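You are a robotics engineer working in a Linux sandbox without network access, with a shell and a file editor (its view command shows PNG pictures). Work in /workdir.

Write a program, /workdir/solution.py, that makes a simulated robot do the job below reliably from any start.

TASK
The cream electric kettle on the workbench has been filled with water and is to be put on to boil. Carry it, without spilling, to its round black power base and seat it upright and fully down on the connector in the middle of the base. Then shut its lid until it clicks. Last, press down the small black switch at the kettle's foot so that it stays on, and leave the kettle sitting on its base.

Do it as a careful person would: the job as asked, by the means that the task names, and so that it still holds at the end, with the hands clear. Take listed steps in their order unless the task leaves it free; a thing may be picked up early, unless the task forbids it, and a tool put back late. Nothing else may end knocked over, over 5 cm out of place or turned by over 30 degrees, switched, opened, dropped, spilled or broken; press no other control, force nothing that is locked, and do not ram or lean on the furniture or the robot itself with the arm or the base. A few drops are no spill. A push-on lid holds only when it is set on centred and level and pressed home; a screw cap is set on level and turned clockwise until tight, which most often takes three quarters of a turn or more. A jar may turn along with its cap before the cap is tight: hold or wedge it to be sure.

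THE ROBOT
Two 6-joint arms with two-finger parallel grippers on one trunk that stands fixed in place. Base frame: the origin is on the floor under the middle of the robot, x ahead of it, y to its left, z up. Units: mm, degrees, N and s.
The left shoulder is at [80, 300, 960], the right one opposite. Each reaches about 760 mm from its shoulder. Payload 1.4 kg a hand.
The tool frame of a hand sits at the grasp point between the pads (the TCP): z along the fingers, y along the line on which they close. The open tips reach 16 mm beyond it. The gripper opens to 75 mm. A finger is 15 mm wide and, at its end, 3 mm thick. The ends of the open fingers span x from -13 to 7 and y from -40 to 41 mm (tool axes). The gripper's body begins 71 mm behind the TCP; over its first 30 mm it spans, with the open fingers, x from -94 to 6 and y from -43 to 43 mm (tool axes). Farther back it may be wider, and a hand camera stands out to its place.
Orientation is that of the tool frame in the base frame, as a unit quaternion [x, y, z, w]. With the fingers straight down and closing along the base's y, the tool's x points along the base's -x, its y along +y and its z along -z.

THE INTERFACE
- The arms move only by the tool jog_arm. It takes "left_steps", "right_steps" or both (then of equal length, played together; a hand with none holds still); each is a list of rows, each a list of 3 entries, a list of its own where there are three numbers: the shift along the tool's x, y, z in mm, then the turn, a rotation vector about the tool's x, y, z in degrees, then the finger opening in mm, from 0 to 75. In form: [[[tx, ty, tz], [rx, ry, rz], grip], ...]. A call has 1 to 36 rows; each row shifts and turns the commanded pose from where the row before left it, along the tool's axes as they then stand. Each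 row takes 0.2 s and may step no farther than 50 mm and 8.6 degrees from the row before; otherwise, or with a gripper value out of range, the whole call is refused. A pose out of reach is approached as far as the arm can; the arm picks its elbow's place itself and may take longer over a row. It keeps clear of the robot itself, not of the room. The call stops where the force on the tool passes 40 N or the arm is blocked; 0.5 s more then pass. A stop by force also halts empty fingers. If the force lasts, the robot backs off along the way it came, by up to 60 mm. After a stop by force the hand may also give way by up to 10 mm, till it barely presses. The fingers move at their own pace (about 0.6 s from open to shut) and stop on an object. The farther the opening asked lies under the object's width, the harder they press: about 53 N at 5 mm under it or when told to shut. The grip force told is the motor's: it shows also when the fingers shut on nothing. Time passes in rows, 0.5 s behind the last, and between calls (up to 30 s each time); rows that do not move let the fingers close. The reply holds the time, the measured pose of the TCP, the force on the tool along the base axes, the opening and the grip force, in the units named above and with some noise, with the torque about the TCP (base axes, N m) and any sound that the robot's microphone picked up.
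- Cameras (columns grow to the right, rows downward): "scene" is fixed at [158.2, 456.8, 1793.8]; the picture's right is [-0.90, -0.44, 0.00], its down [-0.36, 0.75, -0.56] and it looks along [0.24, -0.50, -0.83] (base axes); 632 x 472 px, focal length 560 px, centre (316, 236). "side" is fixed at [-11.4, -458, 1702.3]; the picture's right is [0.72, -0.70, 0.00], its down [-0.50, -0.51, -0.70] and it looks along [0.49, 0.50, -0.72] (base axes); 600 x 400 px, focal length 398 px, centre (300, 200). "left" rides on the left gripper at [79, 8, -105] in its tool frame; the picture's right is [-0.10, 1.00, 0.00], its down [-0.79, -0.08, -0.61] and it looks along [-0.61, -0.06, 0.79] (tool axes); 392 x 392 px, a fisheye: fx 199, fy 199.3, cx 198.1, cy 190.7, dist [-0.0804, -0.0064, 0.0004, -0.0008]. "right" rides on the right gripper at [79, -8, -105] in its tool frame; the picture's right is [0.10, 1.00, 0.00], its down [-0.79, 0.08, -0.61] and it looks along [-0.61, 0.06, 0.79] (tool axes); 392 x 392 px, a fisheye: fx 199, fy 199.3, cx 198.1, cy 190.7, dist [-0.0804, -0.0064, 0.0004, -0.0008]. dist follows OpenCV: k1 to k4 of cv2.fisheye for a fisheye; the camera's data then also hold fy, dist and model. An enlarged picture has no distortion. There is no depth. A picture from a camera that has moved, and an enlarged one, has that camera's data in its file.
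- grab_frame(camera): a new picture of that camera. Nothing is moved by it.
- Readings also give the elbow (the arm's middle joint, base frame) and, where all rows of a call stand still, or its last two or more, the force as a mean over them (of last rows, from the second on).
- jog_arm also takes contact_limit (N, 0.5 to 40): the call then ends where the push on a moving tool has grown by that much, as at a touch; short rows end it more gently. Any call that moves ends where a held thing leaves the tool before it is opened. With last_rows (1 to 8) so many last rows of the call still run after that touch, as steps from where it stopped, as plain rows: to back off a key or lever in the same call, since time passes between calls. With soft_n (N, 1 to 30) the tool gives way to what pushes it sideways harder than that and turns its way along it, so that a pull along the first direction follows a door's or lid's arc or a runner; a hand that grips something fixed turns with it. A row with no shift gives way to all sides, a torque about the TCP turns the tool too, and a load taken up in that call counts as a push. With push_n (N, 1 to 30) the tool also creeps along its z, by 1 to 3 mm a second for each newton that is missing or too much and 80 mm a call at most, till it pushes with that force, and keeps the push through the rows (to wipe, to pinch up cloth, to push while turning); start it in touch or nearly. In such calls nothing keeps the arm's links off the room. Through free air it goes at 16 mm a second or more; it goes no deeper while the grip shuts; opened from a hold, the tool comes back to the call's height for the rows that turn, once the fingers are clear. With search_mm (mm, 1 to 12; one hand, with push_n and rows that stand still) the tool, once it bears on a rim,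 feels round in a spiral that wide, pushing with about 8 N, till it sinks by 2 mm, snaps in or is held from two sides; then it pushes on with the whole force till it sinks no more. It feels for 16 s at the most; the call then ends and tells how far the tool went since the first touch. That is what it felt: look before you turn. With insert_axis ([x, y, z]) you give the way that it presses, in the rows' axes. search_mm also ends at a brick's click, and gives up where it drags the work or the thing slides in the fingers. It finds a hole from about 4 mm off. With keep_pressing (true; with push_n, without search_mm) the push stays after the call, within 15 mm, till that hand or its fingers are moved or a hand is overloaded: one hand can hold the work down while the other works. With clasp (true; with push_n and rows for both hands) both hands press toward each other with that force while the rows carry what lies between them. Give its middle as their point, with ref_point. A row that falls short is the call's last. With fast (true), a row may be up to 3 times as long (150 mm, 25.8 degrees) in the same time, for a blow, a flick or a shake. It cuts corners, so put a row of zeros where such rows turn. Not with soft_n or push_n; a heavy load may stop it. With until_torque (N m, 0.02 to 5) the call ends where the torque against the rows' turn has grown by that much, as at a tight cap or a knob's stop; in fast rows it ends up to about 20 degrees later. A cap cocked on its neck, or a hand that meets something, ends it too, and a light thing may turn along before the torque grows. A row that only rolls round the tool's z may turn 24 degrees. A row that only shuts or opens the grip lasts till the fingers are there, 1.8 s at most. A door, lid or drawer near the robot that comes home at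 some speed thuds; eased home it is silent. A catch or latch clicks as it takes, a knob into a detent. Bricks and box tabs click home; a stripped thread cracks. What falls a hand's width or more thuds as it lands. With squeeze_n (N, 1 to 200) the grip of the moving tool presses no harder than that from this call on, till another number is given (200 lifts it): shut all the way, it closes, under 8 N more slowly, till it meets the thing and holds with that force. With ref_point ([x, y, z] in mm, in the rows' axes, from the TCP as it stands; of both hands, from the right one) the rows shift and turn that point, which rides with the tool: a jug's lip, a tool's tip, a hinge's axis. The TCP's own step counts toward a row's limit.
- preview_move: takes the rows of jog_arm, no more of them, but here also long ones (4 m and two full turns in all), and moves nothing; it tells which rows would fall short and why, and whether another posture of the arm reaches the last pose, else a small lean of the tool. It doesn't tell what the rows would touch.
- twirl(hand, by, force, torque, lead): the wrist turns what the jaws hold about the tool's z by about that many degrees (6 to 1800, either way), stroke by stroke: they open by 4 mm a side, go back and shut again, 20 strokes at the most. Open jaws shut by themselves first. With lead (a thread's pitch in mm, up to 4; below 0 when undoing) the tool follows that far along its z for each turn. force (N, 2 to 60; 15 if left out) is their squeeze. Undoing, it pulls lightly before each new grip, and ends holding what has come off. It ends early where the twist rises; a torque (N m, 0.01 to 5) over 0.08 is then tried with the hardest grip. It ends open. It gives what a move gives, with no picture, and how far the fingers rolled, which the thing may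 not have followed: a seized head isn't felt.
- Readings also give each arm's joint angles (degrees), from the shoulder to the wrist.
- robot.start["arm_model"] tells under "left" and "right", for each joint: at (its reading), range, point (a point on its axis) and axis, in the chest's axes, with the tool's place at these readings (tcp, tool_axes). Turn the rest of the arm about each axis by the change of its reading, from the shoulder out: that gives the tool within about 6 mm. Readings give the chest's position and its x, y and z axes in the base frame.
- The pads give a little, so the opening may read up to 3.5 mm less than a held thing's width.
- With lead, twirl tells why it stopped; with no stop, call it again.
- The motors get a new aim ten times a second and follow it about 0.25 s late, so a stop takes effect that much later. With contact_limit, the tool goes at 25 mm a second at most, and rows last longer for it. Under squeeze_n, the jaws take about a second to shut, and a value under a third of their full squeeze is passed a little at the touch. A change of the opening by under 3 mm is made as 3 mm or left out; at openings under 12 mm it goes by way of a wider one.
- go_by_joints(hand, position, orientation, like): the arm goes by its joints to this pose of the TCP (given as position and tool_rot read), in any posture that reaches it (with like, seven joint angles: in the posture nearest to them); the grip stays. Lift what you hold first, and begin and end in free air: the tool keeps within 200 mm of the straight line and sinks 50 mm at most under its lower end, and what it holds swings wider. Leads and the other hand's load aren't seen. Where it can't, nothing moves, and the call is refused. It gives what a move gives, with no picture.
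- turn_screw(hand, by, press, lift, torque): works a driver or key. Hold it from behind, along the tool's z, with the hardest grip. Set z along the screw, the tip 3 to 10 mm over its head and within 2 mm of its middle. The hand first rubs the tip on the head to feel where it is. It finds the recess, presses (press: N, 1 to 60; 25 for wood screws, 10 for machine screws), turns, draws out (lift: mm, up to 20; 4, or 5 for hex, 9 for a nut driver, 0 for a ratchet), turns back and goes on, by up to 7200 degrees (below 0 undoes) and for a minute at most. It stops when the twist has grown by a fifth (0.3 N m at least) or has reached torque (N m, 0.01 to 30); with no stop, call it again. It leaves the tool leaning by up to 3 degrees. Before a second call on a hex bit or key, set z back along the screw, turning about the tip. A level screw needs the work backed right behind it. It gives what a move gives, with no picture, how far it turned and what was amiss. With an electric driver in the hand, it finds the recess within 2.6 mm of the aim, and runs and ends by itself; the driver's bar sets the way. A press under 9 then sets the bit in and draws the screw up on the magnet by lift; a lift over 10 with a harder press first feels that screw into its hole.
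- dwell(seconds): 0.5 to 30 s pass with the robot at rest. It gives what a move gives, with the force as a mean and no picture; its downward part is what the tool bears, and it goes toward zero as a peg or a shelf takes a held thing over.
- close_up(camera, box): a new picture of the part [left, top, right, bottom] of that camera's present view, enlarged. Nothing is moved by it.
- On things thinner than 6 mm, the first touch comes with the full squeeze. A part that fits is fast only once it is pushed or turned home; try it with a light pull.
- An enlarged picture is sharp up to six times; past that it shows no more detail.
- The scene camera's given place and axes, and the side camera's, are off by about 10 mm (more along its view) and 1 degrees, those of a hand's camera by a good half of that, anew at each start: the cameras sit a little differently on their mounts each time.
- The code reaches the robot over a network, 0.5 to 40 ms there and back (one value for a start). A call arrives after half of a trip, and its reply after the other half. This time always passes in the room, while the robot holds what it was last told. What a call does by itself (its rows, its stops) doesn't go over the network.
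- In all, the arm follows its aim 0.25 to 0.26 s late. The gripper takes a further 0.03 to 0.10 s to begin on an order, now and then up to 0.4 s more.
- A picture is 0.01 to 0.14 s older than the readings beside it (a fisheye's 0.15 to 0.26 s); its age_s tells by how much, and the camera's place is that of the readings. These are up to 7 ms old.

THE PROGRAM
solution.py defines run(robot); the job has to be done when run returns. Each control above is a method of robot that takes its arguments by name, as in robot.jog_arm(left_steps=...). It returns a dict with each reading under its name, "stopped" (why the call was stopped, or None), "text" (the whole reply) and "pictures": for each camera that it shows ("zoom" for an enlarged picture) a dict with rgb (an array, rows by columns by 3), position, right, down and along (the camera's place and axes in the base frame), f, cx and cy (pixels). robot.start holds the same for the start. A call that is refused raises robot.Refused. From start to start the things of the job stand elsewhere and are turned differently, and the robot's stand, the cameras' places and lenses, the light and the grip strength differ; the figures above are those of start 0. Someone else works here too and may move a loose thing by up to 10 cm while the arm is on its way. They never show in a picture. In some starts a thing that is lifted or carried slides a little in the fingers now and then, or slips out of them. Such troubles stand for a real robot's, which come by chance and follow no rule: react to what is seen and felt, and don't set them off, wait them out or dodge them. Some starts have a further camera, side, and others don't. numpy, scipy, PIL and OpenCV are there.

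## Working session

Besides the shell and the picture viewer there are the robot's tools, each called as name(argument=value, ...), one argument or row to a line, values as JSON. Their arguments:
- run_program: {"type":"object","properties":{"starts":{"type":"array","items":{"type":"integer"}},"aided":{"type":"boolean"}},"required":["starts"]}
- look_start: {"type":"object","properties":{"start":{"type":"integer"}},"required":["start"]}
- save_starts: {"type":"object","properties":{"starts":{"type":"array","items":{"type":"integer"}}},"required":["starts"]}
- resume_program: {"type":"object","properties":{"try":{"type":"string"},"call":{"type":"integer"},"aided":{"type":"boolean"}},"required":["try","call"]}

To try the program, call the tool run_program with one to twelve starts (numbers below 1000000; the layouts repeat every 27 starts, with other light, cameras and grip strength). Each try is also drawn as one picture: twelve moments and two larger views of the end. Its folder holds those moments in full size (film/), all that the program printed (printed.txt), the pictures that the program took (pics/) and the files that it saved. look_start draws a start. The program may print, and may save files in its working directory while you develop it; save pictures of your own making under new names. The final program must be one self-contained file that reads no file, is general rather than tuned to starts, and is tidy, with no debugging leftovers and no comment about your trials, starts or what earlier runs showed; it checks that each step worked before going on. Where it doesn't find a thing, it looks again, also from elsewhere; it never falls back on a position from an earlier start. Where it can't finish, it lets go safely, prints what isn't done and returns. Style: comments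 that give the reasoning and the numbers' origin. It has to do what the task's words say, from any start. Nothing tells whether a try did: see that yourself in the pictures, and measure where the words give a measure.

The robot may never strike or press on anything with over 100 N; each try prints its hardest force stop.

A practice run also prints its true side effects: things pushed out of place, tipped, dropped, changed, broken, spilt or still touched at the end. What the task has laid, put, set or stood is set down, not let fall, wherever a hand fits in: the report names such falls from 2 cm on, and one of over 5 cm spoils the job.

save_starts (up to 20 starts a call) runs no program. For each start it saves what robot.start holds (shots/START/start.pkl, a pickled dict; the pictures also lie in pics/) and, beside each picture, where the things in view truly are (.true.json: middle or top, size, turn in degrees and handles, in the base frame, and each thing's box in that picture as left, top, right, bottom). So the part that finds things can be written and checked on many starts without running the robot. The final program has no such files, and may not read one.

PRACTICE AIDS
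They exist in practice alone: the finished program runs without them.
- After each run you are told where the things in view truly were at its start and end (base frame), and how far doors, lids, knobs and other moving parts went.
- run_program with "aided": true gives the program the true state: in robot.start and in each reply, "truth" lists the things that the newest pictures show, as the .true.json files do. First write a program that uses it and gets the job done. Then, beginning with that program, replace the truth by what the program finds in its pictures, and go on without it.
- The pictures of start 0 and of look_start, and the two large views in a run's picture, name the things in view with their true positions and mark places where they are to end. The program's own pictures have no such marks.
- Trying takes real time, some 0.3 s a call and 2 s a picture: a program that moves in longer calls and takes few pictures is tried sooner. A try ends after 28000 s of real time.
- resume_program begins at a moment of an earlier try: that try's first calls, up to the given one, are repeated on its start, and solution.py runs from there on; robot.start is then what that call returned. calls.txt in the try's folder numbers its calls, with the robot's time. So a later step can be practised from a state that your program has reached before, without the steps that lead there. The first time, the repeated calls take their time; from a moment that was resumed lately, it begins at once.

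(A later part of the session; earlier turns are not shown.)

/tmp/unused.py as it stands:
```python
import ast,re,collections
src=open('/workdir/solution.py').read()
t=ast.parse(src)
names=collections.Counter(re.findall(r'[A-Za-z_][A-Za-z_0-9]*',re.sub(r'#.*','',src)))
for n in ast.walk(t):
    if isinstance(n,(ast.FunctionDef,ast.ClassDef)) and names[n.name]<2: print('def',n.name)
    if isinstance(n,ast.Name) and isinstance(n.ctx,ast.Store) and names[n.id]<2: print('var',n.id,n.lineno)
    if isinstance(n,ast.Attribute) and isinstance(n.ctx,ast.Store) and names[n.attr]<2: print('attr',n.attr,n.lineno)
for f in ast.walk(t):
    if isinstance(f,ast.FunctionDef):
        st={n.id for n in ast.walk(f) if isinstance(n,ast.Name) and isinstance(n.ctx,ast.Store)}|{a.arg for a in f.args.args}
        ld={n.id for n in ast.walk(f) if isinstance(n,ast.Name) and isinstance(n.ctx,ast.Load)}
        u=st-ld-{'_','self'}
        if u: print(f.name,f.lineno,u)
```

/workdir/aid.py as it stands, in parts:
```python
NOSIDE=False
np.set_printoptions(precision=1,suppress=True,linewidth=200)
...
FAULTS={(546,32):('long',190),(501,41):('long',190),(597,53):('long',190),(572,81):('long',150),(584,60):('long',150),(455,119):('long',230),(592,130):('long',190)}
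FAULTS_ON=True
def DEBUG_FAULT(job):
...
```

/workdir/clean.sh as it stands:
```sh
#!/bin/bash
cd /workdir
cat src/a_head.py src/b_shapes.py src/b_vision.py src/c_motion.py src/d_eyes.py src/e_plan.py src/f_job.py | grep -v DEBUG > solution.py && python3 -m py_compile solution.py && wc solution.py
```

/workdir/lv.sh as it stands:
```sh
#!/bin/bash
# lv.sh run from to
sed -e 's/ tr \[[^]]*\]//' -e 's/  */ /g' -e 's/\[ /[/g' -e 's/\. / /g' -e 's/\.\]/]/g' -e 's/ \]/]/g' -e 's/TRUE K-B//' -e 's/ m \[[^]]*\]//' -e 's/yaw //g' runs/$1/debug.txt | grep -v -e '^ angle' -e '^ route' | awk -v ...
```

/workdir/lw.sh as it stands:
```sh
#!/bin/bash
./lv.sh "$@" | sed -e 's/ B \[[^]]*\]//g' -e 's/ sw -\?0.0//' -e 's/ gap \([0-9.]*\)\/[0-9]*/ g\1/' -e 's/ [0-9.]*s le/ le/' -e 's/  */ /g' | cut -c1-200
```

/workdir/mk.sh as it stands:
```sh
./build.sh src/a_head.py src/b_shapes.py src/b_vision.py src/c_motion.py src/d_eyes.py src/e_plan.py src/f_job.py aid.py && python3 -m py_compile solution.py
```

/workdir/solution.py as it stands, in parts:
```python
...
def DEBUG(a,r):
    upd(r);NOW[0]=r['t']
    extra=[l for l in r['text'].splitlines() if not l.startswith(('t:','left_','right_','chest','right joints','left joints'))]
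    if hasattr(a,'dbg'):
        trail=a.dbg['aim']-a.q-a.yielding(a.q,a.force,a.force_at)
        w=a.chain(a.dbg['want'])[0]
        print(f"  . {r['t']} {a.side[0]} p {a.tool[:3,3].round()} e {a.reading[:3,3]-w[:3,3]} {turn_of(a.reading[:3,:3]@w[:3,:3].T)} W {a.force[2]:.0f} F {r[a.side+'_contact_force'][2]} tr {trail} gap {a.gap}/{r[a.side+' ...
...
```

run_program(
  starts=[2030,1006,2036,1012],
  aided=true,
)

```text
start 2030: the program ran to its end; ended at 150 s after 148 calls; force stops 0; side effects: none; picture: runs/030_start2030/film.png
truly, at the start (base frame, mm): kettle middle [504.0, 143.0, 963.0], turned -177.0 degrees; kettle base top [610.0, -71.0, 882.0], turned -105.0 degrees; kettle lid middle [482.0, 141.0, 1121.0], turned to 81.9 degrees (shut 0.0, open 82.0); kettle switch middle [475.0, 238.0, 887.0], turned to -0.0 degrees (shut 0.0, open 14.0); plastic sheet middle [456.0, 362.0, 866.0], turned -84.0 degrees; blister mould middle [440.0, 506.0, 869.0], turned -84.0 degrees; radio volume knob middle [563.0, -423.0, 921.0], turned to 0.0 degrees (shut 0.0, open 270.0); scenery drawer middle [548.0, 291.0, 730.0], slid to 0.0 (shut 0.0, open 330.0); radio middle [609.0, -366.0, 961.0], turned -84.0 degrees; radio tuning knob middle [568.0, -470.0, 921.0], turned to 0.0 degrees (shut 0.0, open 270.0); vacuum former power switch middle [593.0, 467.0, 907.0], turned to -12.0 degrees (shut -12.0, open 12.0); tea drawer middle [606.0, -235.0, 730.0], slid to 0.0 (shut 0.0, open 330.0); kettle base middle [610.0, -71.0, 877.0], turned 75.0 degrees; vacuum former middle [714.0, 390.0, 911.0], turned -84.0 degrees; vacuum former lid middle [727.0, 391.0, 977.0], turned to -0.0 degrees (shut 0.0, open 100.0); battery charger volts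 knob middle [752.0, -267.0, 943.0], turned to 0.0 degrees (shut 0.0, open 270.0)
truly, at the end (base frame, mm): kettle middle [582.0, -53.0, 979.0], turned 151.0 degrees; kettle base top [610.0, -71.0, 882.0], turned -105.0 degrees; kettle lid middle [606.0, -67.0, 1080.0], turned to -0.0 degrees (shut 0.0, open 82.0); kettle switch middle [608.0, 42.0, 894.0], turned to 14.0 degrees (shut 0.0, open 14.0); plastic sheet middle [456.0, 362.0, 866.0], turned -84.0 degrees; radio middle [609.0, -366.0, 961.0], turned -84.0 degrees; radio volume knob middle [563.0, -423.0, 921.0], turned to 0.0 degrees (shut 0.0, open 270.0); radio tuning knob middle [568.0, -470.0, 921.0], turned to 0.0 degrees (shut 0.0, open 270.0); vacuum former vacuum key middle [610.0, 318.0, 907.0], slid to -0.0 (shut 0.0, open 3.0); blister mould middle [440.0, 506.0, 869.0], turned -84.0 degrees; vacuum former power switch middle [593.0, 467.0, 907.0], turned to -12.0 degrees (shut -12.0, open 12.0)
truly, parts that move: kettle lid turns from 0 (shut) to 82 (open) degrees: 81.9 at the start, -0 to 82 on the way, -0 at the end; kettle switch turns from 0 (shut) to 14 (open) degrees: -0 at the start, -0 to 14 on the way, 14 at the end; radio volume knob turns from 0 (shut) to 270 (open) degrees: 0 at the start, 0 to 0 on the way, 0 at the end; scenery drawer slides from 0 (shut) to 330 (open) mm: 0 at the start, 0 to 0 on the way, 0 at the end; radio tuning knob turns from 0 (shut) to 270 (open) degrees: 0 at the start, 0 to 0 on the way, 0 at the end; vacuum former power switch turns from -12 (shut) to 12 (open) degrees: -12 at the start, -12 to -12 on the way, -12 at the end; tea drawer slides from 0 (shut) to 330 (open) mm: 0 at the start, 0 to 0 on the way, 0 at the end; vacuum former lid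 turns from 0 (shut) to 100 (open) degrees: -0 at the start, -0 to -0 on the way, -0 at the end
The kettle sits on its base, shut and switched on.

start 1006: the program ran to its end; ended at 301 s after 315 calls; force stops 0; side effects: none; picture: runs/030_start1006/film.png
truly, at the start (base frame, mm): kettle middle [597.0, 53.0, 957.0], turned 176.0 degrees; kettle base top [676.0, -177.0, 876.0], turned -81.0 degrees; kettle lid middle [575.0, 54.0, 1115.0], turned to 81.9 degrees (shut 0.0, open 82.0); kettle switch middle [580.0, 151.0, 881.0], turned to -0.0 degrees (shut 0.0, open 14.0); plastic sheet middle [587.0, 312.0, 860.0], turned -89.0 degrees; blister mould middle [586.0, 457.0, 862.0], turned -89.0 degrees; radio volume knob middle [615.0, -480.0, 915.0], turned to 0.0 degrees (shut 0.0, open 270.0); radio middle [666.0, -427.0, 955.0], turned -89.0 degrees; kettle base middle [676.0, -177.0, 871.0], turned 99.0 degrees; radio tuning knob middle [615.0, -527.0, 915.0], turned to 0.0 degrees (shut 0.0, open 270.0); tea drawer middle [676.0, -297.0, 724.0], slid to 0.0 (shut 0.0, open 330.0); scenery drawer middle [671.0, 233.0, 724.0], slid to 0.0 (shut 0.0, open 330.0); vacuum former vacuum key middle [736.0, 253.0, 901.0], slid to -0.0 (shut 0.0, open 3.0); vacuum former power switch middle [734.0, 403.0, 901.0], turned to -12.0 degrees (shut -12.0, open 12.0); filament spool middle [594.0, 622.0, 892.0], turned 121.0 degrees; battery charger volts knob middle [818.0, -343.0, 937.0], turned to 0.0 degrees (shut 0.0, open 270.0)
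truly, at the end (base frame, mm): kettle middle [648.0, -162.0, 973.0], turned 150.0 degrees; kettle base top [676.0, -177.0, 876.0], turned -81.0 degrees; kettle lid middle [672.0, -176.0, 1074.0], turned to -0.0 degrees (shut 0.0, open 82.0); kettle switch middle [675.0, -67.0, 888.0], turned to 14.0 degrees (shut 0.0, open 14.0); plastic sheet middle [587.0, 312.0, 860.0], turned -89.0 degrees; radio middle [666.0, -427.0, 955.0], turned -89.0 degrees; radio volume knob middle [615.0, -480.0, 915.0], turned to 0.0 degrees (shut 0.0, open 270.0); blister mould middle [586.0, 457.0, 862.0], turned -89.0 degrees
truly, parts that move: kettle lid turns from 0 (shut) to 82 (open) degrees: 81.9 at the start, -0 to 81.9 on the way, -0 at the end; kettle switch turns from 0 (shut) to 14 (open) degrees: -0 at the start, -0 to 14 on the way, 14 at the end; radio volume knob turns from 0 (shut) to 270 (open) degrees: 0 at the start, 0 to 0 on the way, 0 at the end; radio tuning knob turns from 0 (shut) to 270 (open) degrees: 0 at the start, 0 to 0 on the way, 0 at the end; tea drawer slides from 0 (shut) to 330 (open) mm: 0 at the start, 0 to 0 on the way, 0 at the end; scenery drawer slides from 0 (shut) to 330 (open) mm: 0 at the start, 0 to 0 on the way, 0 at the end; vacuum former vacuum key slides from 0 (shut) to 3 (open) mm: -0 at the start, -0 to -0 on the way, -0 at the end; vacuum former power switch turns from -12 (shut) to 12 (open) degrees: -12 at the start, -12 to -12 on the way, -12 at the end
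Setback: the kettle has slid in the fingers
The kettle sits on its base, shut and switched on.

start 2036: the program ran to its end; ended at 164 s after 161 calls; force stops 0; side effects: none; picture: runs/030_start2036/film.png
truly, at the start (base frame, mm): kettle middle [546.0, 32.0, 954.0], turned -90.0 degrees; kettle base top [596.0, -199.0, 873.0], turned -2.0 degrees; kettle lid middle [547.0, 11.0, 1113.0], turned to 81.9 degrees (shut 0.0, open 82.0); kettle switch middle [450.0, 8.0, 878.0], turned to -0.0 degrees (shut 0.0, open 14.0); plastic sheet middle [480.0, 274.0, 857.0], turned -90.0 degrees; blister mould middle [479.0, 419.0, 860.0], turned -90.0 degrees; kettle base middle [596.0, -199.0, 868.0], turned 178.0 degrees; vacuum former power switch middle [627.0, 364.0, 898.0], turned to -12.0 degrees (shut -12.0, open 12.0); radio middle [556.0, -466.0, 952.0], turned -90.0 degrees; tea drawer middle [568.0, -336.0, 721.0], slid to 0.0 (shut 0.0, open 330.0); radio volume knob middle [505.0, -518.0, 912.0], turned to 0.0 degrees (shut 0.0, open 270.0); scenery drawer middle [564.0, 194.0, 721.0], slid to 0.0 (shut 0.0, open 330.0); radio tuning knob middle [506.0, -565.0, 912.0], turned to 0.0 degrees (shut 0.0, open 270.0); filament spool middle [488.0, 584.0, 889.0], turned 120.0 degrees; battery charger volts knob middle [709.0, -383.0, 934.0], turned to 0.0 degrees (shut 0.0, open 270.0); vacuum former middle [740.0, 275.0, 902.0], turned -90.0 degrees
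truly, at the end (base frame, mm): kettle middle [564.0, -203.0, 970.0], turned -175.0 degrees; kettle base top [596.0, -199.0, 873.0], turned -1.0 degrees; kettle lid middle [592.0, -202.0, 1071.0], turned to -0.0 degrees (shut 0.0, open 82.0); kettle switch middle [533.0, -110.0, 885.0], turned to 14.0 degrees (shut 0.0, open 14.0); plastic sheet middle [480.0, 274.0, 857.0], turned -90.0 degrees; blister mould middle [479.0, 419.0, 860.0], turned -90.0 degrees; radio middle [556.0, -466.0, 952.0], turned -90.0 degrees; radio volume knob middle [505.0, -518.0, 912.0], turned to 0.0 degrees (shut 0.0, open 270.0); vacuum former vacuum key middle [629.0, 214.0, 898.0], slid to -0.0 (shut 0.0, open 3.0); vacuum former power switch middle [627.0, 364.0, 898.0], turned to -12.0 degrees (shut -12.0, open 12.0); kettle base middle [596.0, -199.0, 868.0], turned 179.0 degrees; radio tuning knob middle [506.0, -565.0, 912.0], turned to 0.0 degrees (shut 0.0, open 270.0)
truly, parts that move: kettle lid turns from 0 (shut) to 82 (open) degrees: 81.9 at the start, -0 to 81.9 on the way, -0 at the end; kettle switch turns from 0 (shut) to 14 (open) degrees: -0 at the start, -0 to 14 on the way, 14 at the end; vacuum former power switch turns from -12 (shut) to 12 (open) degrees: -12 at the start, -12 to -12 on the way, -12 at the end; tea drawer slides from 0 (shut) to 330 (open) mm: 0 at the start, 0 to 0 on the way, 0 at the end; radio volume knob turns from 0 (shut) to 270 (open) degrees: 0 at the start, 0 to 0 on the way, 0 at the end; scenery drawer slides from 0 (shut) to 330 (open) mm: 0 at the start, 0 to 0 on the way, 0 at the end; radio tuning knob turns from 0 (shut) to 270 (open) degrees: 0 at the start, 0 to 0 on the way, 0 at the end; battery charger volts knob turns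 from 0 (shut) to 270 (open) degrees: 0 at the start, 0 to 0 on the way, 0 at the end
The kettle sits on its base, shut and switched on.

start 1012: the program ran to its end; ended at 259 s after 259 calls; force stops 0; side effects: none; picture: runs/030_start1012/film.png
truly, at the start (base frame, mm): kettle middle [501.0, 41.0, 952.0], turned -177.0 degrees; kettle base top [585.0, -199.0, 871.0], turned -175.0 degrees; kettle lid middle [479.0, 39.0, 1111.0], turned to 81.9 degrees (shut 0.0, open 82.0); kettle switch middle [472.0, 136.0, 877.0], turned to -0.0 degrees (shut 0.0, open 14.0); plastic sheet middle [497.0, 300.0, 856.0], turned -94.0 degrees; blister mould middle [509.0, 445.0, 858.0], turned -94.0 degrees; radio volume knob middle [456.0, -491.0, 910.0], turned to 0.0 degrees (shut 0.0, open 270.0); radio middle [512.0, -443.0, 951.0], turned -94.0 degrees; scenery drawer middle [574.0, 214.0, 719.0], slid to 0.0 (shut 0.0, open 330.0); vacuum former power switch middle [652.0, 378.0, 896.0], turned to -12.0 degrees (shut -12.0, open 12.0); radio tuning knob middle [453.0, -538.0, 910.0], turned to 0.0 degrees (shut 0.0, open 270.0); tea drawer middle [534.0, -315.0, 719.0], slid to 0.0 (shut 0.0, open 330.0); kettle base middle [585.0, -199.0, 866.0], turned 5.0 degrees; filament spool middle [531.0, 608.0, 887.0], turned 116.0 degrees; vacuum former middle [757.0, 280.0, 901.0], turned -94.0 degrees; battery charger volts knob middle [671.0, -373.0, 933.0], turned to 0.0 degrees (shut 0.0, open 270.0)
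truly, at the end (base frame, mm): kettle middle [556.0, -210.0, 968.0], turned -164.0 degrees; kettle lid middle [583.0, -203.0, 1069.0], turned to -0.0 degrees (shut 0.0, open 82.0); kettle switch middle [507.0, -125.0, 883.0], turned to 14.0 degrees (shut 0.0, open 14.0); radio middle [512.0, -443.0, 951.0], turned -94.0 degrees; plastic sheet middle [497.0, 300.0, 856.0], turned -94.0 degrees; radio volume knob middle [456.0, -491.0, 910.0], turned to 0.0 degrees (shut 0.0, open 270.0); blister mould middle [509.0, 445.0, 858.0], turned -94.0 degrees; radio tuning knob middle [453.0, -538.0, 910.0], turned to 0.0 degrees (shut 0.0, open 270.0); kettle base middle [585.0, -199.0, 866.0], turned 5.0 degrees; vacuum former vacuum key middle [641.0, 229.0, 896.0], slid to -0.0 (shut 0.0, open 3.0); vacuum former power switch middle [652.0, 378.0, 896.0], turned to -12.0 degrees (shut -12.0, open 12.0); battery charger volts knob middle [671.0, -373.0, 933.0], turned to 0.0 degrees (shut 0.0, open 270.0)
truly, parts that move: kettle lid turns from 0 (shut) to 82 (open) degrees: 81.9 at the start, -0 to 82 on the way, -0 at the end; kettle switch turns from 0 (shut) to 14 (open) degrees: -0 at the start, -0 to 14 on the way, 14 at the end; radio volume knob turns from 0 (shut) to 270 (open) degrees: 0 at the start, 0 to 0 on the way, 0 at the end; scenery drawer slides from 0 (shut) to 330 (open) mm: 0 at the start, 0 to 0 on the way, 0 at the end; vacuum former power switch turns from -12 (shut) to 12 (open) degrees: -12 at the start, -12 to -12 on the way, -12 at the end; radio tuning knob turns from 0 (shut) to 270 (open) degrees: 0 at the start, 0 to 0 on the way, 0 at the end; tea drawer slides from 0 (shut) to 330 (open) mm: 0 at the start, 0 to 0 on the way, 0 at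 the end; battery charger volts knob turns from 0 (shut) to 270 (open) degrees: 0 at the start, 0 to 0 on the way, 0 at the end
Setback: the kettle has slid in the fingers
The kettle sits on its base, shut and switched on.
```

```bash
cd /workdir && python3 summ.py 030 | cut -c1-200; for r in 1006 1012; do ./lw.sh 030_start$r | grep -A30 "FAULT NOW" | grep " p \[\|Setb" | sed -E 's/ e \[([^]]*)\] \[[^]]*\]/ e[\1]/' | cut -c1-130; echo; done
```

```text
030_start1006  looks 51 searches 1 setb 1 seen xy<0.9 z 12.8..14.4 tilt<0.9 | true end [-1.2 -0.6 16.1] maxtilt 35 maxz 46 Bmoved 0 clicks -15,-5  OK
030_start1012  looks 41 searches 3 setb 1 seen xy<3.2 z 12.6..13.8 tilt<0.7 | true end [ 0.9 -2.6 15.6] maxtilt 34 maxz 44 Bmoved 0 clicks -7,-7  OK
030_start2030  looks 22 searches 0 setb 0 seen xy<2.7 z 12.7..14.4 tilt<0.9 | true end [-1.1  2.4 16.4] maxtilt 1 maxz 36 Bmoved 0 clicks -15,-9  OK
030_start2036  looks 24 searches 0 setb 0 seen xy<2.4 z 12.7..15.2 tilt<0.8 | true end [-1.1 -1.8 16.2] maxtilt 8 maxz 39 Bmoved 0 clicks -13,-9  OK
34 59.0 r p [534 24 1007] e[-12.6 26.8 2.4] W 14 F -16.4 g21.0 | [-30.1 149.1 37.5] 161 ax [0 -0.3] lid 81.8
35 59.9 r p [558 -1 1051] e[11 2.3 46] W 14 F -10.1 g30.9 | [-44.5 139.7 33.3] -172 ax [15.6 20.2] lid 81.4
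36 61.5 r p [560 -5 1061] e[13.8 -2.1 56.8] W 14 F -9.7 g22.8 | [-30.2 137.4 46] -152 ax [4.1 35.2] lid 81.4
42 Setback: the kettle has slid in the fingers
44 84.5 r p [559 -6 1063] e[-0.3 -0.3 -3.3] W 0 F 0.0 g22.8 | [-31.1 137.8 45.4] -151 ax [4.5 34.6] lid 81.4
46 87.0 r p [560 -9 1067] e[-0.2 -0.4 -3.5] W 0 F 0.6 g23.1 | [-31.1 137.8 45.4] -151 ax [4.5 34.6] lid 81.4
47 92.7 r p [557 -66 1051] e[4.3 -4.8 0.7] W 0 F 0.5 g23.1 | [-25.6 128.1 30.4] -142 ax [-0 23] lid 81.4
49 95.2 r p [558 -67 1052] e[4.3 -4.8 0.7] W 0 F 0.0 g23.1 | [-25.6 128.1 30.4] -142 ax [-0 23] lid 81.4
50 101.0 r p [560 -117 1026] e[2.8 -2.3 2.4] W 0 F 1.2 g23.1 | [-19.3 123.8 16.2] -134 ax [-4.7 11.4] lid 81.6
52 103.7 r p [557 -115 1026] e[0.8 -1.4 3.2] W 0 F 1.4 g52.2 | [-19.1 123.5 16.4] -134 ax [-5.3 11.4] lid 81.8
53 106.2 r p [530 -171 1019] e[-0.5 -0.9 -1.8] W 0 F -1.6 g52.2 | [-19.1 123.5 16.4] -134 ax [-5.3 11.4] lid 81.8
54 109.0 l p [334 281 1177] e[4.4 1.2 -2.8] W 0 F -2.8 g75.0 | [-19.1 123.5 16.4] -134 ax [-5.3 11.4] lid 81.8
55 115.2 r p [326 -280 1185] e[-4.1 0.2 4.8] W 0 F -3.4 g52.2 | [-19.1 123.5 16.4] -134 ax [-5.3 11.4] lid 81.8
58 120.7 r p [366 -205 1093] e[-1.5 0.2 -1.1] W 0 F 1.8 g52.2 | [-19.1 123.5 16.4] -134 ax [-5.3 11.4] lid 81.8
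59 125.1 l p [443 -49 1077] e[-2.3 -0.6 3] W 0 F 2.3 g51.9 | [-19.1 123.5 16.4] -134 ax [-5.3 11.4] lid 81.8
61 128.6 l p [517 -79 1009] e[-0.4 -0.1 1.7] W 0 F 0.5 g51.9 | [-19.1 123.5 16.4] -134 ax [-5.3 11.4] lid 81.8
63 131.0 l p [527 -89 997] e[-0.3 0.9 1.1] W 0 F 1.0 g51.9 | [-19.1 123.5 16.4] -134 ax [-5.3 11.4] lid 81.8

35 62.8 r p [450 -19 1005] e[-10.3 21.5 -0.5] W 14 F -10.9 g20.7 | [-28.5 126.3 35.3] 159 ax [0.3 0.3] lid 81.9
36 63.8 r p [468 -37 1052] e[8 4.1 46.5] W 14 F -11.1 g30.3 | [-39.9 118.2 34.9] -177 ax [15.7 22.1] lid 2.8
37 65.3 r p [471 -42 1056] e[11 -1.1 50.5] W 14 F -9.3 g22.8 | [-21 118.2 43.9] -160 ax [5.5 33.9] lid 2.8
43 Setback: the kettle has slid in the fingers
45 89.6 r p [470 -39 1056] e[-0.2 0.4 -3.3] W 0 F 0.6 g22.8 | [-22 118.5 43.7] -160 ax [5.9 33.6] lid 2.8
47 91.9 r p [471 -41 1059] e[-0.4 0.5 -3.4] W 0 F 0.1 g23.1 | [-22 118.5 43.4] -159 ax [5.6 33.7] lid 2.8
48 97.5 r p [464 -89 1045] e[0.6 2.3 1.5] W 0 F 1.8 g23.5 | [-20 109.5 29.8] -153 ax [1.7 23.6] lid 2.8
50 99.9 r p [463 -90 1048] e[0.6 2.3 1.5] W 0 F 1.1 g23.5 | [-20 109.5 29.8] -153 ax [1.7 23.6] lid 2.8
51 105.2 r p [461 -134 1026] e[-0.4 2.5 3.7] W 0 F 2.4 g23.1 | [-13.2 106.8 18.9] -145 ax [-4 13.9] lid 2.8
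53 108.4 r p [461 -133 1026] e[-0.6 3.4 3.9] W 0 F -0.5 g52.0 | [-13.7 105.8 18.9] -145 ax [-5.2 14] lid 2.8
54 111.0 r p [434 -189 1020] e[-0.9 -0.6 -0.3] W 0 F -0.8 g52.0 | [-13.7 105.8 18.9] -145 ax [-5.2 14] lid 2.8
55 114.0 l p [331 279 1175] e[1.5 -1.2 -5.4] W 0 F -3.5 g75.1 | [-13.7 105.8 18.9] -145 ax [-5.2 14] lid 2.8
56 121.6 r p [333 -279 1177] e[2.7 1.2 -3] W 0 F -4.1 g52.0 | [-13.7 105.8 18.9] -145 ax [-5.2 14] lid 2.8
59 126.7 r p [311 -323 1114] e[-0.3 -1.9 2.1] W 0 F 2.4 g52.0 | [-13.7 105.8 18.9] -145 ax [-5.2 14] lid 2.8
60 131.1 l p [363 -43 1073] e[0.7 1.7 -2.3] W 0 F 2.4 g52.0 | [-13.7 105.8 18.9] -145 ax [-5.2 14] lid 2.8
62 134.5 l p [427 -90 1011] e[0.5 -0.9 2.9] W 0 F 0.5 g52.0 | [-13.7 105.8 18.9] -145 ax [-5.2 14] lid 2.8
64 137.2 l p [434 -103 997] e[-1.4 -1.8 0.1] W 0 F 1.4 g52.0 | [-13.7 105.8 18.9] -145 ax [-5.2 14] lid 2.8
```

```bash
cd /workdir && sed -i 's/^NOSIDE=False/NOSIDE=True/' aid.py && ./mk.sh
```

```text
(no output)
```

run_program(
  starts=[2031,2040,2039,1015],
  aided=true,
)

```text
start 2031: the program ran to its end; ended at 239 s after 233 calls; force stops 0; side effects: none; picture: runs/031_start2031/film.png
truly, at the start (base frame, mm): kettle middle [572.0, 81.0, 967.0], turned 177.0 degrees; kettle base top [634.0, -167.0, 886.0], turned 87.0 degrees; kettle lid middle [551.0, 81.0, 1126.0], turned to 81.9 degrees (shut 0.0, open 82.0); kettle switch middle [553.0, 178.0, 891.0], turned to -0.0 degrees (shut 0.0, open 14.0); plastic sheet middle [526.0, 306.0, 870.0], turned -91.0 degrees; blister mould middle [529.0, 451.0, 873.0], turned -91.0 degrees; scenery drawer middle [608.0, 224.0, 734.0], slid to 0.0 (shut 0.0, open 330.0); vacuum former vacuum key middle [674.0, 243.0, 911.0], slid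 to -0.0 (shut 0.0, open 3.0); vacuum former power switch middle [676.0, 393.0, 911.0], turned to -12.0 degrees (shut -12.0, open 12.0); radio volume knob middle [531.0, -486.0, 925.0], turned to 0.0 degrees (shut 0.0, open 270.0); radio middle [584.0, -435.0, 965.0], turned -91.0 degrees; radio tuning knob middle [530.0, -533.0, 925.0], turned to 0.0 degrees (shut 0.0, open 270.0); tea drawer middle [598.0, -306.0, 734.0], slid to 0.0 (shut 0.0, open 330.0); filament spool middle [542.0, 616.0, 902.0], turned 119.0 degrees; kettle base middle [634.0, -167.0, 881.0], turned -93.0 degrees; vacuum former middle [786.0, 301.0, 915.0], turned -91.0 degrees
truly, at the end (base frame, mm): kettle middle [602.0, -178.0, 983.0], turned -163.0 degrees; kettle base top [634.0, -168.0, 886.0], turned 87.0 degrees; kettle lid middle [629.0, -170.0, 1084.0], turned to -0.0 degrees (shut 0.0, open 82.0); kettle switch middle [551.0, -93.0, 898.0], turned to 14.0 degrees (shut 0.0, open 14.0); radio middle [584.0, -435.0, 965.0], turned -91.0 degrees; plastic sheet middle [526.0, 306.0, 870.0], turned -91.0 degrees; radio volume knob middle [531.0, -486.0, 925.0], turned to 0.0 degrees (shut 0.0, open 270.0); radio tuning knob middle [530.0, -533.0, 925.0], turned to 0.0 degrees (shut 0.0, open 270.0); blister mould middle [529.0, 451.0, 873.0], turned -91.0 degrees; vacuum former vacuum key middle [674.0, 243.0, 911.0], slid to -0.0 (shut 0.0, open 3.0)
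truly, parts that move: kettle lid turns from 0 (shut) to 82 (open) degrees: 81.9 at the start, -0 to 82 on the way, -0 at the end; kettle switch turns from 0 (shut) to 14 (open) degrees: -0 at the start, -0 to 14 on the way, 14 at the end; scenery drawer slides from 0 (shut) to 330 (open) mm: 0 at the start, 0 to 0 on the way, 0 at the end; vacuum former vacuum key slides from 0 (shut) to 3 (open) mm: -0 at the start, -0 to -0 on the way, -0 at the end; vacuum former power switch turns from -12 (shut) to 12 (open) degrees: -12 at the start, -12 to -12 on the way, -12 at the end; radio volume knob turns from 0 (shut) to 270 (open) degrees: 0 at the start, 0 to 0 on the way, 0 at the end; radio tuning knob turns from 0 (shut) to 270 (open) degrees: 0 at the start, 0 to 0 on the way, 0 at the end; tea drawer slides from 0 (shut) to 330 (open) mm: 0 at the start, 0 to 0 on the way, 0 at the end
Setback: the kettle has slid in the fingers
Setback: the left arm stopped in row 3 (left hand): the arm was blocked; the commanded pose is now the measured one
The kettle sits on its base, shut and switched on.

start 2040: the program ran to its end; ended at 147 s after 141 calls; force stops 0; side effects: none; picture: runs/031_start2040/film.png
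truly, at the start (base frame, mm): kettle middle [584.0, 60.0, 959.0], turned -89.0 degrees; kettle base top [606.0, -155.0, 878.0], turned -91.0 degrees; kettle lid middle [585.0, 38.0, 1117.0], turned to 81.9 degrees (shut 0.0, open 82.0); kettle switch middle [487.0, 34.0, 883.0], turned to -0.0 degrees (shut 0.0, open 14.0); plastic sheet middle [514.0, 300.0, 862.0], turned -89.0 degrees; blister mould middle [511.0, 445.0, 864.0], turned -89.0 degrees; radio volume knob middle [550.0, -491.0, 917.0], turned to 0.0 degrees (shut 0.0, open 270.0); kettle base middle [606.0, -155.0, 873.0], turned 89.0 degrees; radio middle [600.0, -439.0, 957.0], turned -89.0 degrees; tea drawer middle [610.0, -308.0, 726.0], slid to 0.0 (shut 0.0, open 330.0); scenery drawer middle [599.0, 222.0, 726.0], slid to 0.0 (shut 0.0, open 330.0); vacuum former vacuum key middle [664.0, 243.0, 903.0], slid to -0.0 (shut 0.0, open 3.0); vacuum former power switch middle [660.0, 393.0, 903.0], turned to -12.0 degrees (shut -12.0, open 12.0); radio tuning knob middle [550.0, -538.0, 917.0], turned to 0.0 degrees (shut 0.0, open 270.0); filament spool middle [518.0, 610.0, 894.0], turned 121.0 degrees; battery charger volts knob middle [752.0, -353.0, 939.0], turned to 0.0 degrees (shut 0.0, open 270.0)
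truly, at the end (base frame, mm): kettle middle [572.0, -159.0, 975.0], turned -176.0 degrees; kettle base top [606.0, -156.0, 878.0], turned -92.0 degrees; kettle lid middle [600.0, -157.0, 1076.0], turned to -0.0 degrees (shut 0.0, open 82.0); kettle switch middle [542.0, -65.0, 890.0], turned to 14.0 degrees (shut 0.0, open 14.0); plastic sheet middle [514.0, 300.0, 862.0], turned -89.0 degrees; radio middle [600.0, -439.0, 957.0], turned -89.0 degrees; blister mould middle [511.0, 445.0, 864.0], turned -89.0 degrees; radio volume knob middle [550.0, -491.0, 917.0], turned to 0.0 degrees (shut 0.0, open 270.0); radio tuning knob middle [550.0, -538.0, 917.0], turned to 0.0 degrees (shut 0.0, open 270.0); vacuum former vacuum key middle [664.0, 243.0, 903.0], slid to -0.0 (shut 0.0, open 3.0); kettle base middle [606.0, -156.0, 873.0], turned 88.0 degrees
truly, parts that move: kettle lid turns from 0 (shut) to 82 (open) degrees: 81.9 at the start, -0 to 81.9 on the way, -0 at the end; kettle switch turns from 0 (shut) to 14 (open) degrees: -0 at the start, -0 to 14 on the way, 14 at the end; radio volume knob turns from 0 (shut) to 270 (open) degrees: 0 at the start, 0 to 0 on the way, 0 at the end; tea drawer slides from 0 (shut) to 330 (open) mm: 0 at the start, 0 to 0 on the way, 0 at the end; scenery drawer slides from 0 (shut) to 330 (open) mm: 0 at the start, 0 to 0 on the way, 0 at the end; vacuum former vacuum key slides from 0 (shut) to 3 (open) mm: -0 at the start, -0 to -0 on the way, -0 at the end; vacuum former power switch turns from -12 (shut) to 12 (open) degrees: -12 at the start, -12 to -12 on the way, -12 at the end; radio tuning knob turns from 0 (shut) to 270 (open) degrees: 0 at the start, 0 to 0 on the way, 0 at the end
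The kettle sits on its base, shut and switched on.

start 2039: the program ran to its end; ended at 200 s after 185 calls; force stops 0; side effects: none; picture: runs/031_start2039/film.png
truly, at the start (base frame, mm): kettle middle [455.0, 119.0, 948.0], turned 179.0 degrees; kettle base top [613.0, -96.0, 867.0], turned -70.0 degrees; kettle lid middle [433.0, 119.0, 1107.0], turned to 81.9 degrees (shut 0.0, open 82.0); kettle switch middle [433.0, 216.0, 873.0], turned to -0.0 degrees (shut 0.0, open 14.0); plastic sheet middle [444.0, 368.0, 852.0], turned -85.0 degrees; radio volume knob middle [536.0, -419.0, 906.0], turned to 0.0 degrees (shut 0.0, open 270.0); radio middle [582.0, -363.0, 947.0], turned -85.0 degrees; scenery drawer middle [534.0, 296.0, 715.0], slid to 0.0 (shut 0.0, open 330.0); blister mould middle [431.0, 512.0, 854.0], turned -85.0 degrees; radio tuning knob middle [540.0, -466.0, 906.0], turned to 0.0 degrees (shut 0.0, open 270.0); vacuum former power switch middle [583.0, 471.0, 892.0], turned to -12.0 degrees (shut -12.0, open 12.0); tea drawer middle [583.0, -232.0, 715.0], slid to 0.0 (shut 0.0, open 330.0); kettle base middle [613.0, -96.0, 862.0], turned 110.0 degrees; vacuum former middle [703.0, 391.0, 897.0], turned -85.0 degrees; battery charger volts knob middle [728.0, -267.0, 929.0], turned to 0.0 degrees (shut 0.0, open 270.0); vacuum former lid middle [715.0, 392.0, 963.0], turned to -0.0 degrees (shut 0.0, open 100.0)
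truly, at the end (base frame, mm): kettle middle [583.0, -97.0, 964.0], turned -176.0 degrees; kettle base top [613.0, -96.0, 867.0], turned -70.0 degrees; kettle lid middle [611.0, -96.0, 1065.0], turned to -0.0 degrees (shut 0.0, open 82.0); kettle switch middle [552.0, -3.0, 879.0], turned to 14.0 degrees (shut 0.0, open 14.0); radio middle [582.0, -363.0, 947.0], turned -85.0 degrees; radio volume knob middle [536.0, -419.0, 906.0], turned to 0.0 degrees (shut 0.0, open 270.0); plastic sheet middle [444.0, 368.0, 852.0], turned -85.0 degrees; radio tuning knob middle [540.0, -466.0, 906.0], turned to 0.0 degrees (shut 0.0, open 270.0); vacuum former vacuum key middle [597.0, 321.0, 892.0], slid to -0.0 (shut 0.0, open 3.0); blister mould middle [431.0, 512.0, 854.0], turned -85.0 degrees; vacuum former power switch middle [583.0, 471.0, 892.0], turned to -12.0 degrees (shut -12.0, open 12.0)
truly, parts that move: kettle lid turns from 0 (shut) to 82 (open) degrees: 81.9 at the start, -0 to 81.9 on the way, -0 at the end; kettle switch turns from 0 (shut) to 14 (open) degrees: -0 at the start, -0 to 14 on the way, 14 at the end; radio volume knob turns from 0 (shut) to 270 (open) degrees: 0 at the start, 0 to 0 on the way, 0 at the end; scenery drawer slides from 0 (shut) to 330 (open) mm: 0 at the start, 0 to 0 on the way, 0 at the end; radio tuning knob turns from 0 (shut) to 270 (open) degrees: 0 at the start, 0 to 0 on the way, 0 at the end; vacuum former power switch turns from -12 (shut) to 12 (open) degrees: -12 at the start, -12 to -12 on the way, -12 at the end; tea drawer slides from 0 (shut) to 330 (open) mm: 0 at the start, 0 to 0 on the way, 0 at the end; battery charger volts knob turns from 0 (shut) to 270 (open) degrees: 0 at the start, 0 to 0 on the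 way, 0 at the end
Setback: the kettle has slid in the fingers
The kettle sits on its base, shut and switched on.

start 1015: the program ran to its end; ended at 132 s after 118 calls; force stops 0; side effects: none; picture: runs/031_start1015/film.png
truly, at the start (base frame, mm): kettle middle [592.0, 130.0, 965.0], turned -159.0 degrees; kettle base top [647.0, -75.0, 884.0], turned 95.0 degrees; kettle lid middle [572.0, 122.0, 1123.0], turned to 81.9 degrees (shut 0.0, open 82.0); kettle switch middle [535.0, 212.0, 889.0], turned to -0.0 degrees (shut 0.0, open 14.0); plastic sheet middle [499.0, 383.0, 868.0], turned -85.0 degrees; radio volume knob middle [592.0, -403.0, 923.0], turned to 0.0 degrees (shut 0.0, open 270.0); radio tuning knob middle [596.0, -450.0, 923.0], turned to 0.0 degrees (shut 0.0, open 270.0); radio middle [638.0, -347.0, 963.0], turned -85.0 degrees; blister mould middle [486.0, 528.0, 871.0], turned -85.0 degrees; tea drawer middle [638.0, -216.0, 732.0], slid to 0.0 (shut 0.0, open 330.0); scenery drawer middle [589.0, 311.0, 732.0], slid to 0.0 (shut 0.0, open 330.0); kettle base middle [647.0, -75.0, 879.0], turned -85.0 degrees; vacuum former power switch middle [638.0, 486.0, 909.0], turned to -12.0 degrees (shut -12.0, open 12.0); battery charger volts knob middle [784.0, -251.0, 945.0], turned to 0.0 degrees (shut 0.0, open 270.0); battery charger power button middle [789.0, -246.0, 898.0], slid to -0.0 (shut 0.0, open 2.0); battery charger amps knob middle [791.0, -335.0, 945.0], turned to 0.0 degrees (shut 0.0, open 270.0)
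truly, at the end (base frame, mm): kettle middle [615.0, -76.0, 981.0], turned -175.0 degrees; kettle base top [646.0, -75.0, 884.0], turned 95.0 degrees; kettle lid middle [643.0, -74.0, 1082.0], turned to -0.0 degrees (shut 0.0, open 82.0); kettle switch middle [583.0, 17.0, 896.0], turned to 14.0 degrees (shut 0.0, open 14.0); radio volume knob middle [592.0, -403.0, 923.0], turned to 0.0 degrees (shut 0.0, open 270.0); radio middle [638.0, -347.0, 963.0], turned -85.0 degrees; plastic sheet middle [499.0, 383.0, 868.0], turned -85.0 degrees; radio tuning knob middle [596.0, -450.0, 923.0], turned to 0.0 degrees (shut 0.0, open 270.0); vacuum former vacuum key middle [652.0, 337.0, 909.0], slid to -0.0 (shut 0.0, open 3.0); blister mould middle [486.0, 528.0, 871.0], turned -85.0 degrees
truly, parts that move: kettle lid turns from 0 (shut) to 82 (open) degrees: 81.9 at the start, -0 to 82 on the way, -0 at the end; kettle switch turns from 0 (shut) to 14 (open) degrees: -0 at the start, -0 to 14 on the way, 14 at the end; radio volume knob turns from 0 (shut) to 270 (open) degrees: 0 at the start, 0 to 0 on the way, 0 at the end; radio tuning knob turns from 0 (shut) to 270 (open) degrees: 0 at the start, 0 to 0 on the way, 0 at the end; tea drawer slides from 0 (shut) to 330 (open) mm: 0 at the start, 0 to 0 on the way, 0 at the end; scenery drawer slides from 0 (shut) to 330 (open) mm: 0 at the start, 0 to 0 on the way, 0 at the end; vacuum former power switch turns from -12 (shut) to 12 (open) degrees: -12 at the start, -12 to -12 on the way, -12 at the end; battery charger volts knob turns from 0 (shut) to 270 (open) degrees: 0 at the start, 0 to 0 on the way, 0 at the end
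The kettle sits on its base, shut and switched on.
```

```bash
cd /workdir && sed -i 's/^NOSIDE=True/NOSIDE=False/; s/^FAULTS_ON=True/FAULTS_ON=False/' aid.py; ./clean.sh; python3 summ.py 031 | cut -c1-200; ./lw.sh 031_start2031 | grep -B7 -A7 "Setback: the left" | sed -E 's/ (le|ri|sc|si):[^ ]*//g' | cut -c1-170
```

```text
 1551  9208 78320 solution.py
031_start1015  looks 20 searches 0 setb 0 seen xy<1.8 z 12.1..14.0 tilt<0.4 | true end [ 0.4  1.2 16.4] maxtilt 6 maxz 40 Bmoved 1 clicks -11,-5  OK
031_start2031  looks 43 searches 2 setb 2 seen xy<5.6 z 11.6..14.0 tilt<1.1 | true end [-2.  -0.7 16.5] maxtilt 30 maxz 41 Bmoved 1 clicks -13,-9  OK
031_start2039  looks 34 searches 1 setb 1 seen xy<2.6 z 12.6..20.9 tilt<0.8 | true end [ 1.3  0.9 15.7] maxtilt 25 maxz 35 Bmoved 0 clicks -9,-7  OK
031_start2040  looks 26 searches 0 setb 0 seen xy<2.2 z 12.5..20.9 tilt<0.9 | true end [-2.5 -0.8 16.1] maxtilt 7 maxz 42 Bmoved 1 clicks -9,-7  OK
95 153.3 l p [517 -202 983] e [0.6 -1.4 2.5] [-0.3 -0.9 -0.1] W 14 F -10.6 g22.1 | [1.8 -2.4 18.1] -166 ax [-1 0.1] lid 81.7
96 156.2 l p [516 -203 975] e [-0 -2.6 -5.1] [-0.4 0.6 0.2] W 0 F 2.1 g22.1 | [3.6 -2.1 18.4] -165 ax [-1.3 0.4] lid 81.8
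97 L33 K-B [4.8 -2.9 13.3] -165 ax [-0.7 0.8] l [13 11 -31] [0.4 4 -2.6] | [3.6 -2.1 18.4] -165 ax [-1.3 0.4] lid 81.8
98 159.9 l p [523 -202 991] e [4.2 1.2 8.9] [-1 -2.5 0.3] W 14 F -10.6 g22.1 | [6.5 -3.3 21.2] -164 ax [-2.2 0.8] lid 81.8
99 161.2 l p [524 -207 1010] e [3.7 -1.8 13.3] [-1.6 -3 -0.5] W 14 F -12.6 g22.1 | [5.3 -6.5 41.3] -165 ax [-2.1 0.4] lid 81.8
100 L34 K-B [6.6 -7.8 37.2] -165 ax [-1.4 0.9] l [9 11 -38] [1.1 4.5 -3.4] | [5.3 -6.5 41.3] -165 ax [-2.1 0.4] lid 81.8
101 163.8 l p [514 -200 978] e [2 -1.9 -18.8] [0.7 2.8 0.5] W 14 F -4.9 g21.8 | [-4.1 2.6 17.9] -165 ax [0.7 -0.8] lid 81.8 stops so far: 1 stopped in row 3 (left hand): 
102 Setback: the left arm stopped in row 3 (left hand): the arm was blocked; the commanded pose is now the measured one
103 L35 K-B [-2.3 1.4 13.5] -165 ax [1 -0.4] l [11 12 -30] [0.8 3.5 -2.7] | [-4.1 2.6 17.9] -165 ax [0.7 -0.8] lid 81.8
104 L36 K-B [-2.3 1.5 13.8] -165 ax [0.9 -0.5] l [11 12 -30] [0.8 3.5 -2.7] | [-4.1 2.6 17.9] -165 ax [0.7 -0.8] lid 81.8
105 167.6 l p [515 -199 984] e [1.2 -1.4 -21] [1.1 3 0.1] W 0 F -1.7 g51.8 | [-2 -0.7 16.5] -163 ax [-0.1 -0] lid 82.0 stops so far: 1
106 170.1 l p [509 -139 999] e [0.7 0.9 -3.2] [0.4 0.5 0.2] W 0 F 1.2 g51.8 | [-2 -0.7 16.5] -163 ax [-0.1 -0] lid 82.0 stops so far: 1
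107 175.1 l p [327 280 1181] e [-3.1 0.3 0.7] [0.1 -0.5 0] W 0 F 3.6 g51.8 | [-2 -0.7 16.5] -163 ax [-0.1 -0] lid 82.0 stops so far: 1
108 178.5 r p [331 -279 1176] e [1.5 1.1 -4] [-0.1 1.2 0.8] W 0 F -3.5 g52.1 | [-2 -0.7 16.5] -163 ax [-0.1 -0] lid 82.0 stops so far: 1
109 L37 K-B [-1.1 -0.6 11.7] -162 ax [0.3 0.2] r [-3 -2 -6] [1.7 -0.3 -2.4] | [-2 -0.7 16.5] -163 ax [-0.1 -0] lid 82.0
```

```bash
cd /workdir && ./clean.sh && cp solution.py final_v2.py && python3 /tmp/unused.py; grep -c "DEBUG\|truth\|pickle" solution.py; awk 'length>120' solution.py | wc -l
```

```text
 1551  9208 78320 solution.py
hides 208 {'eye', 'margin'}
0
0
```

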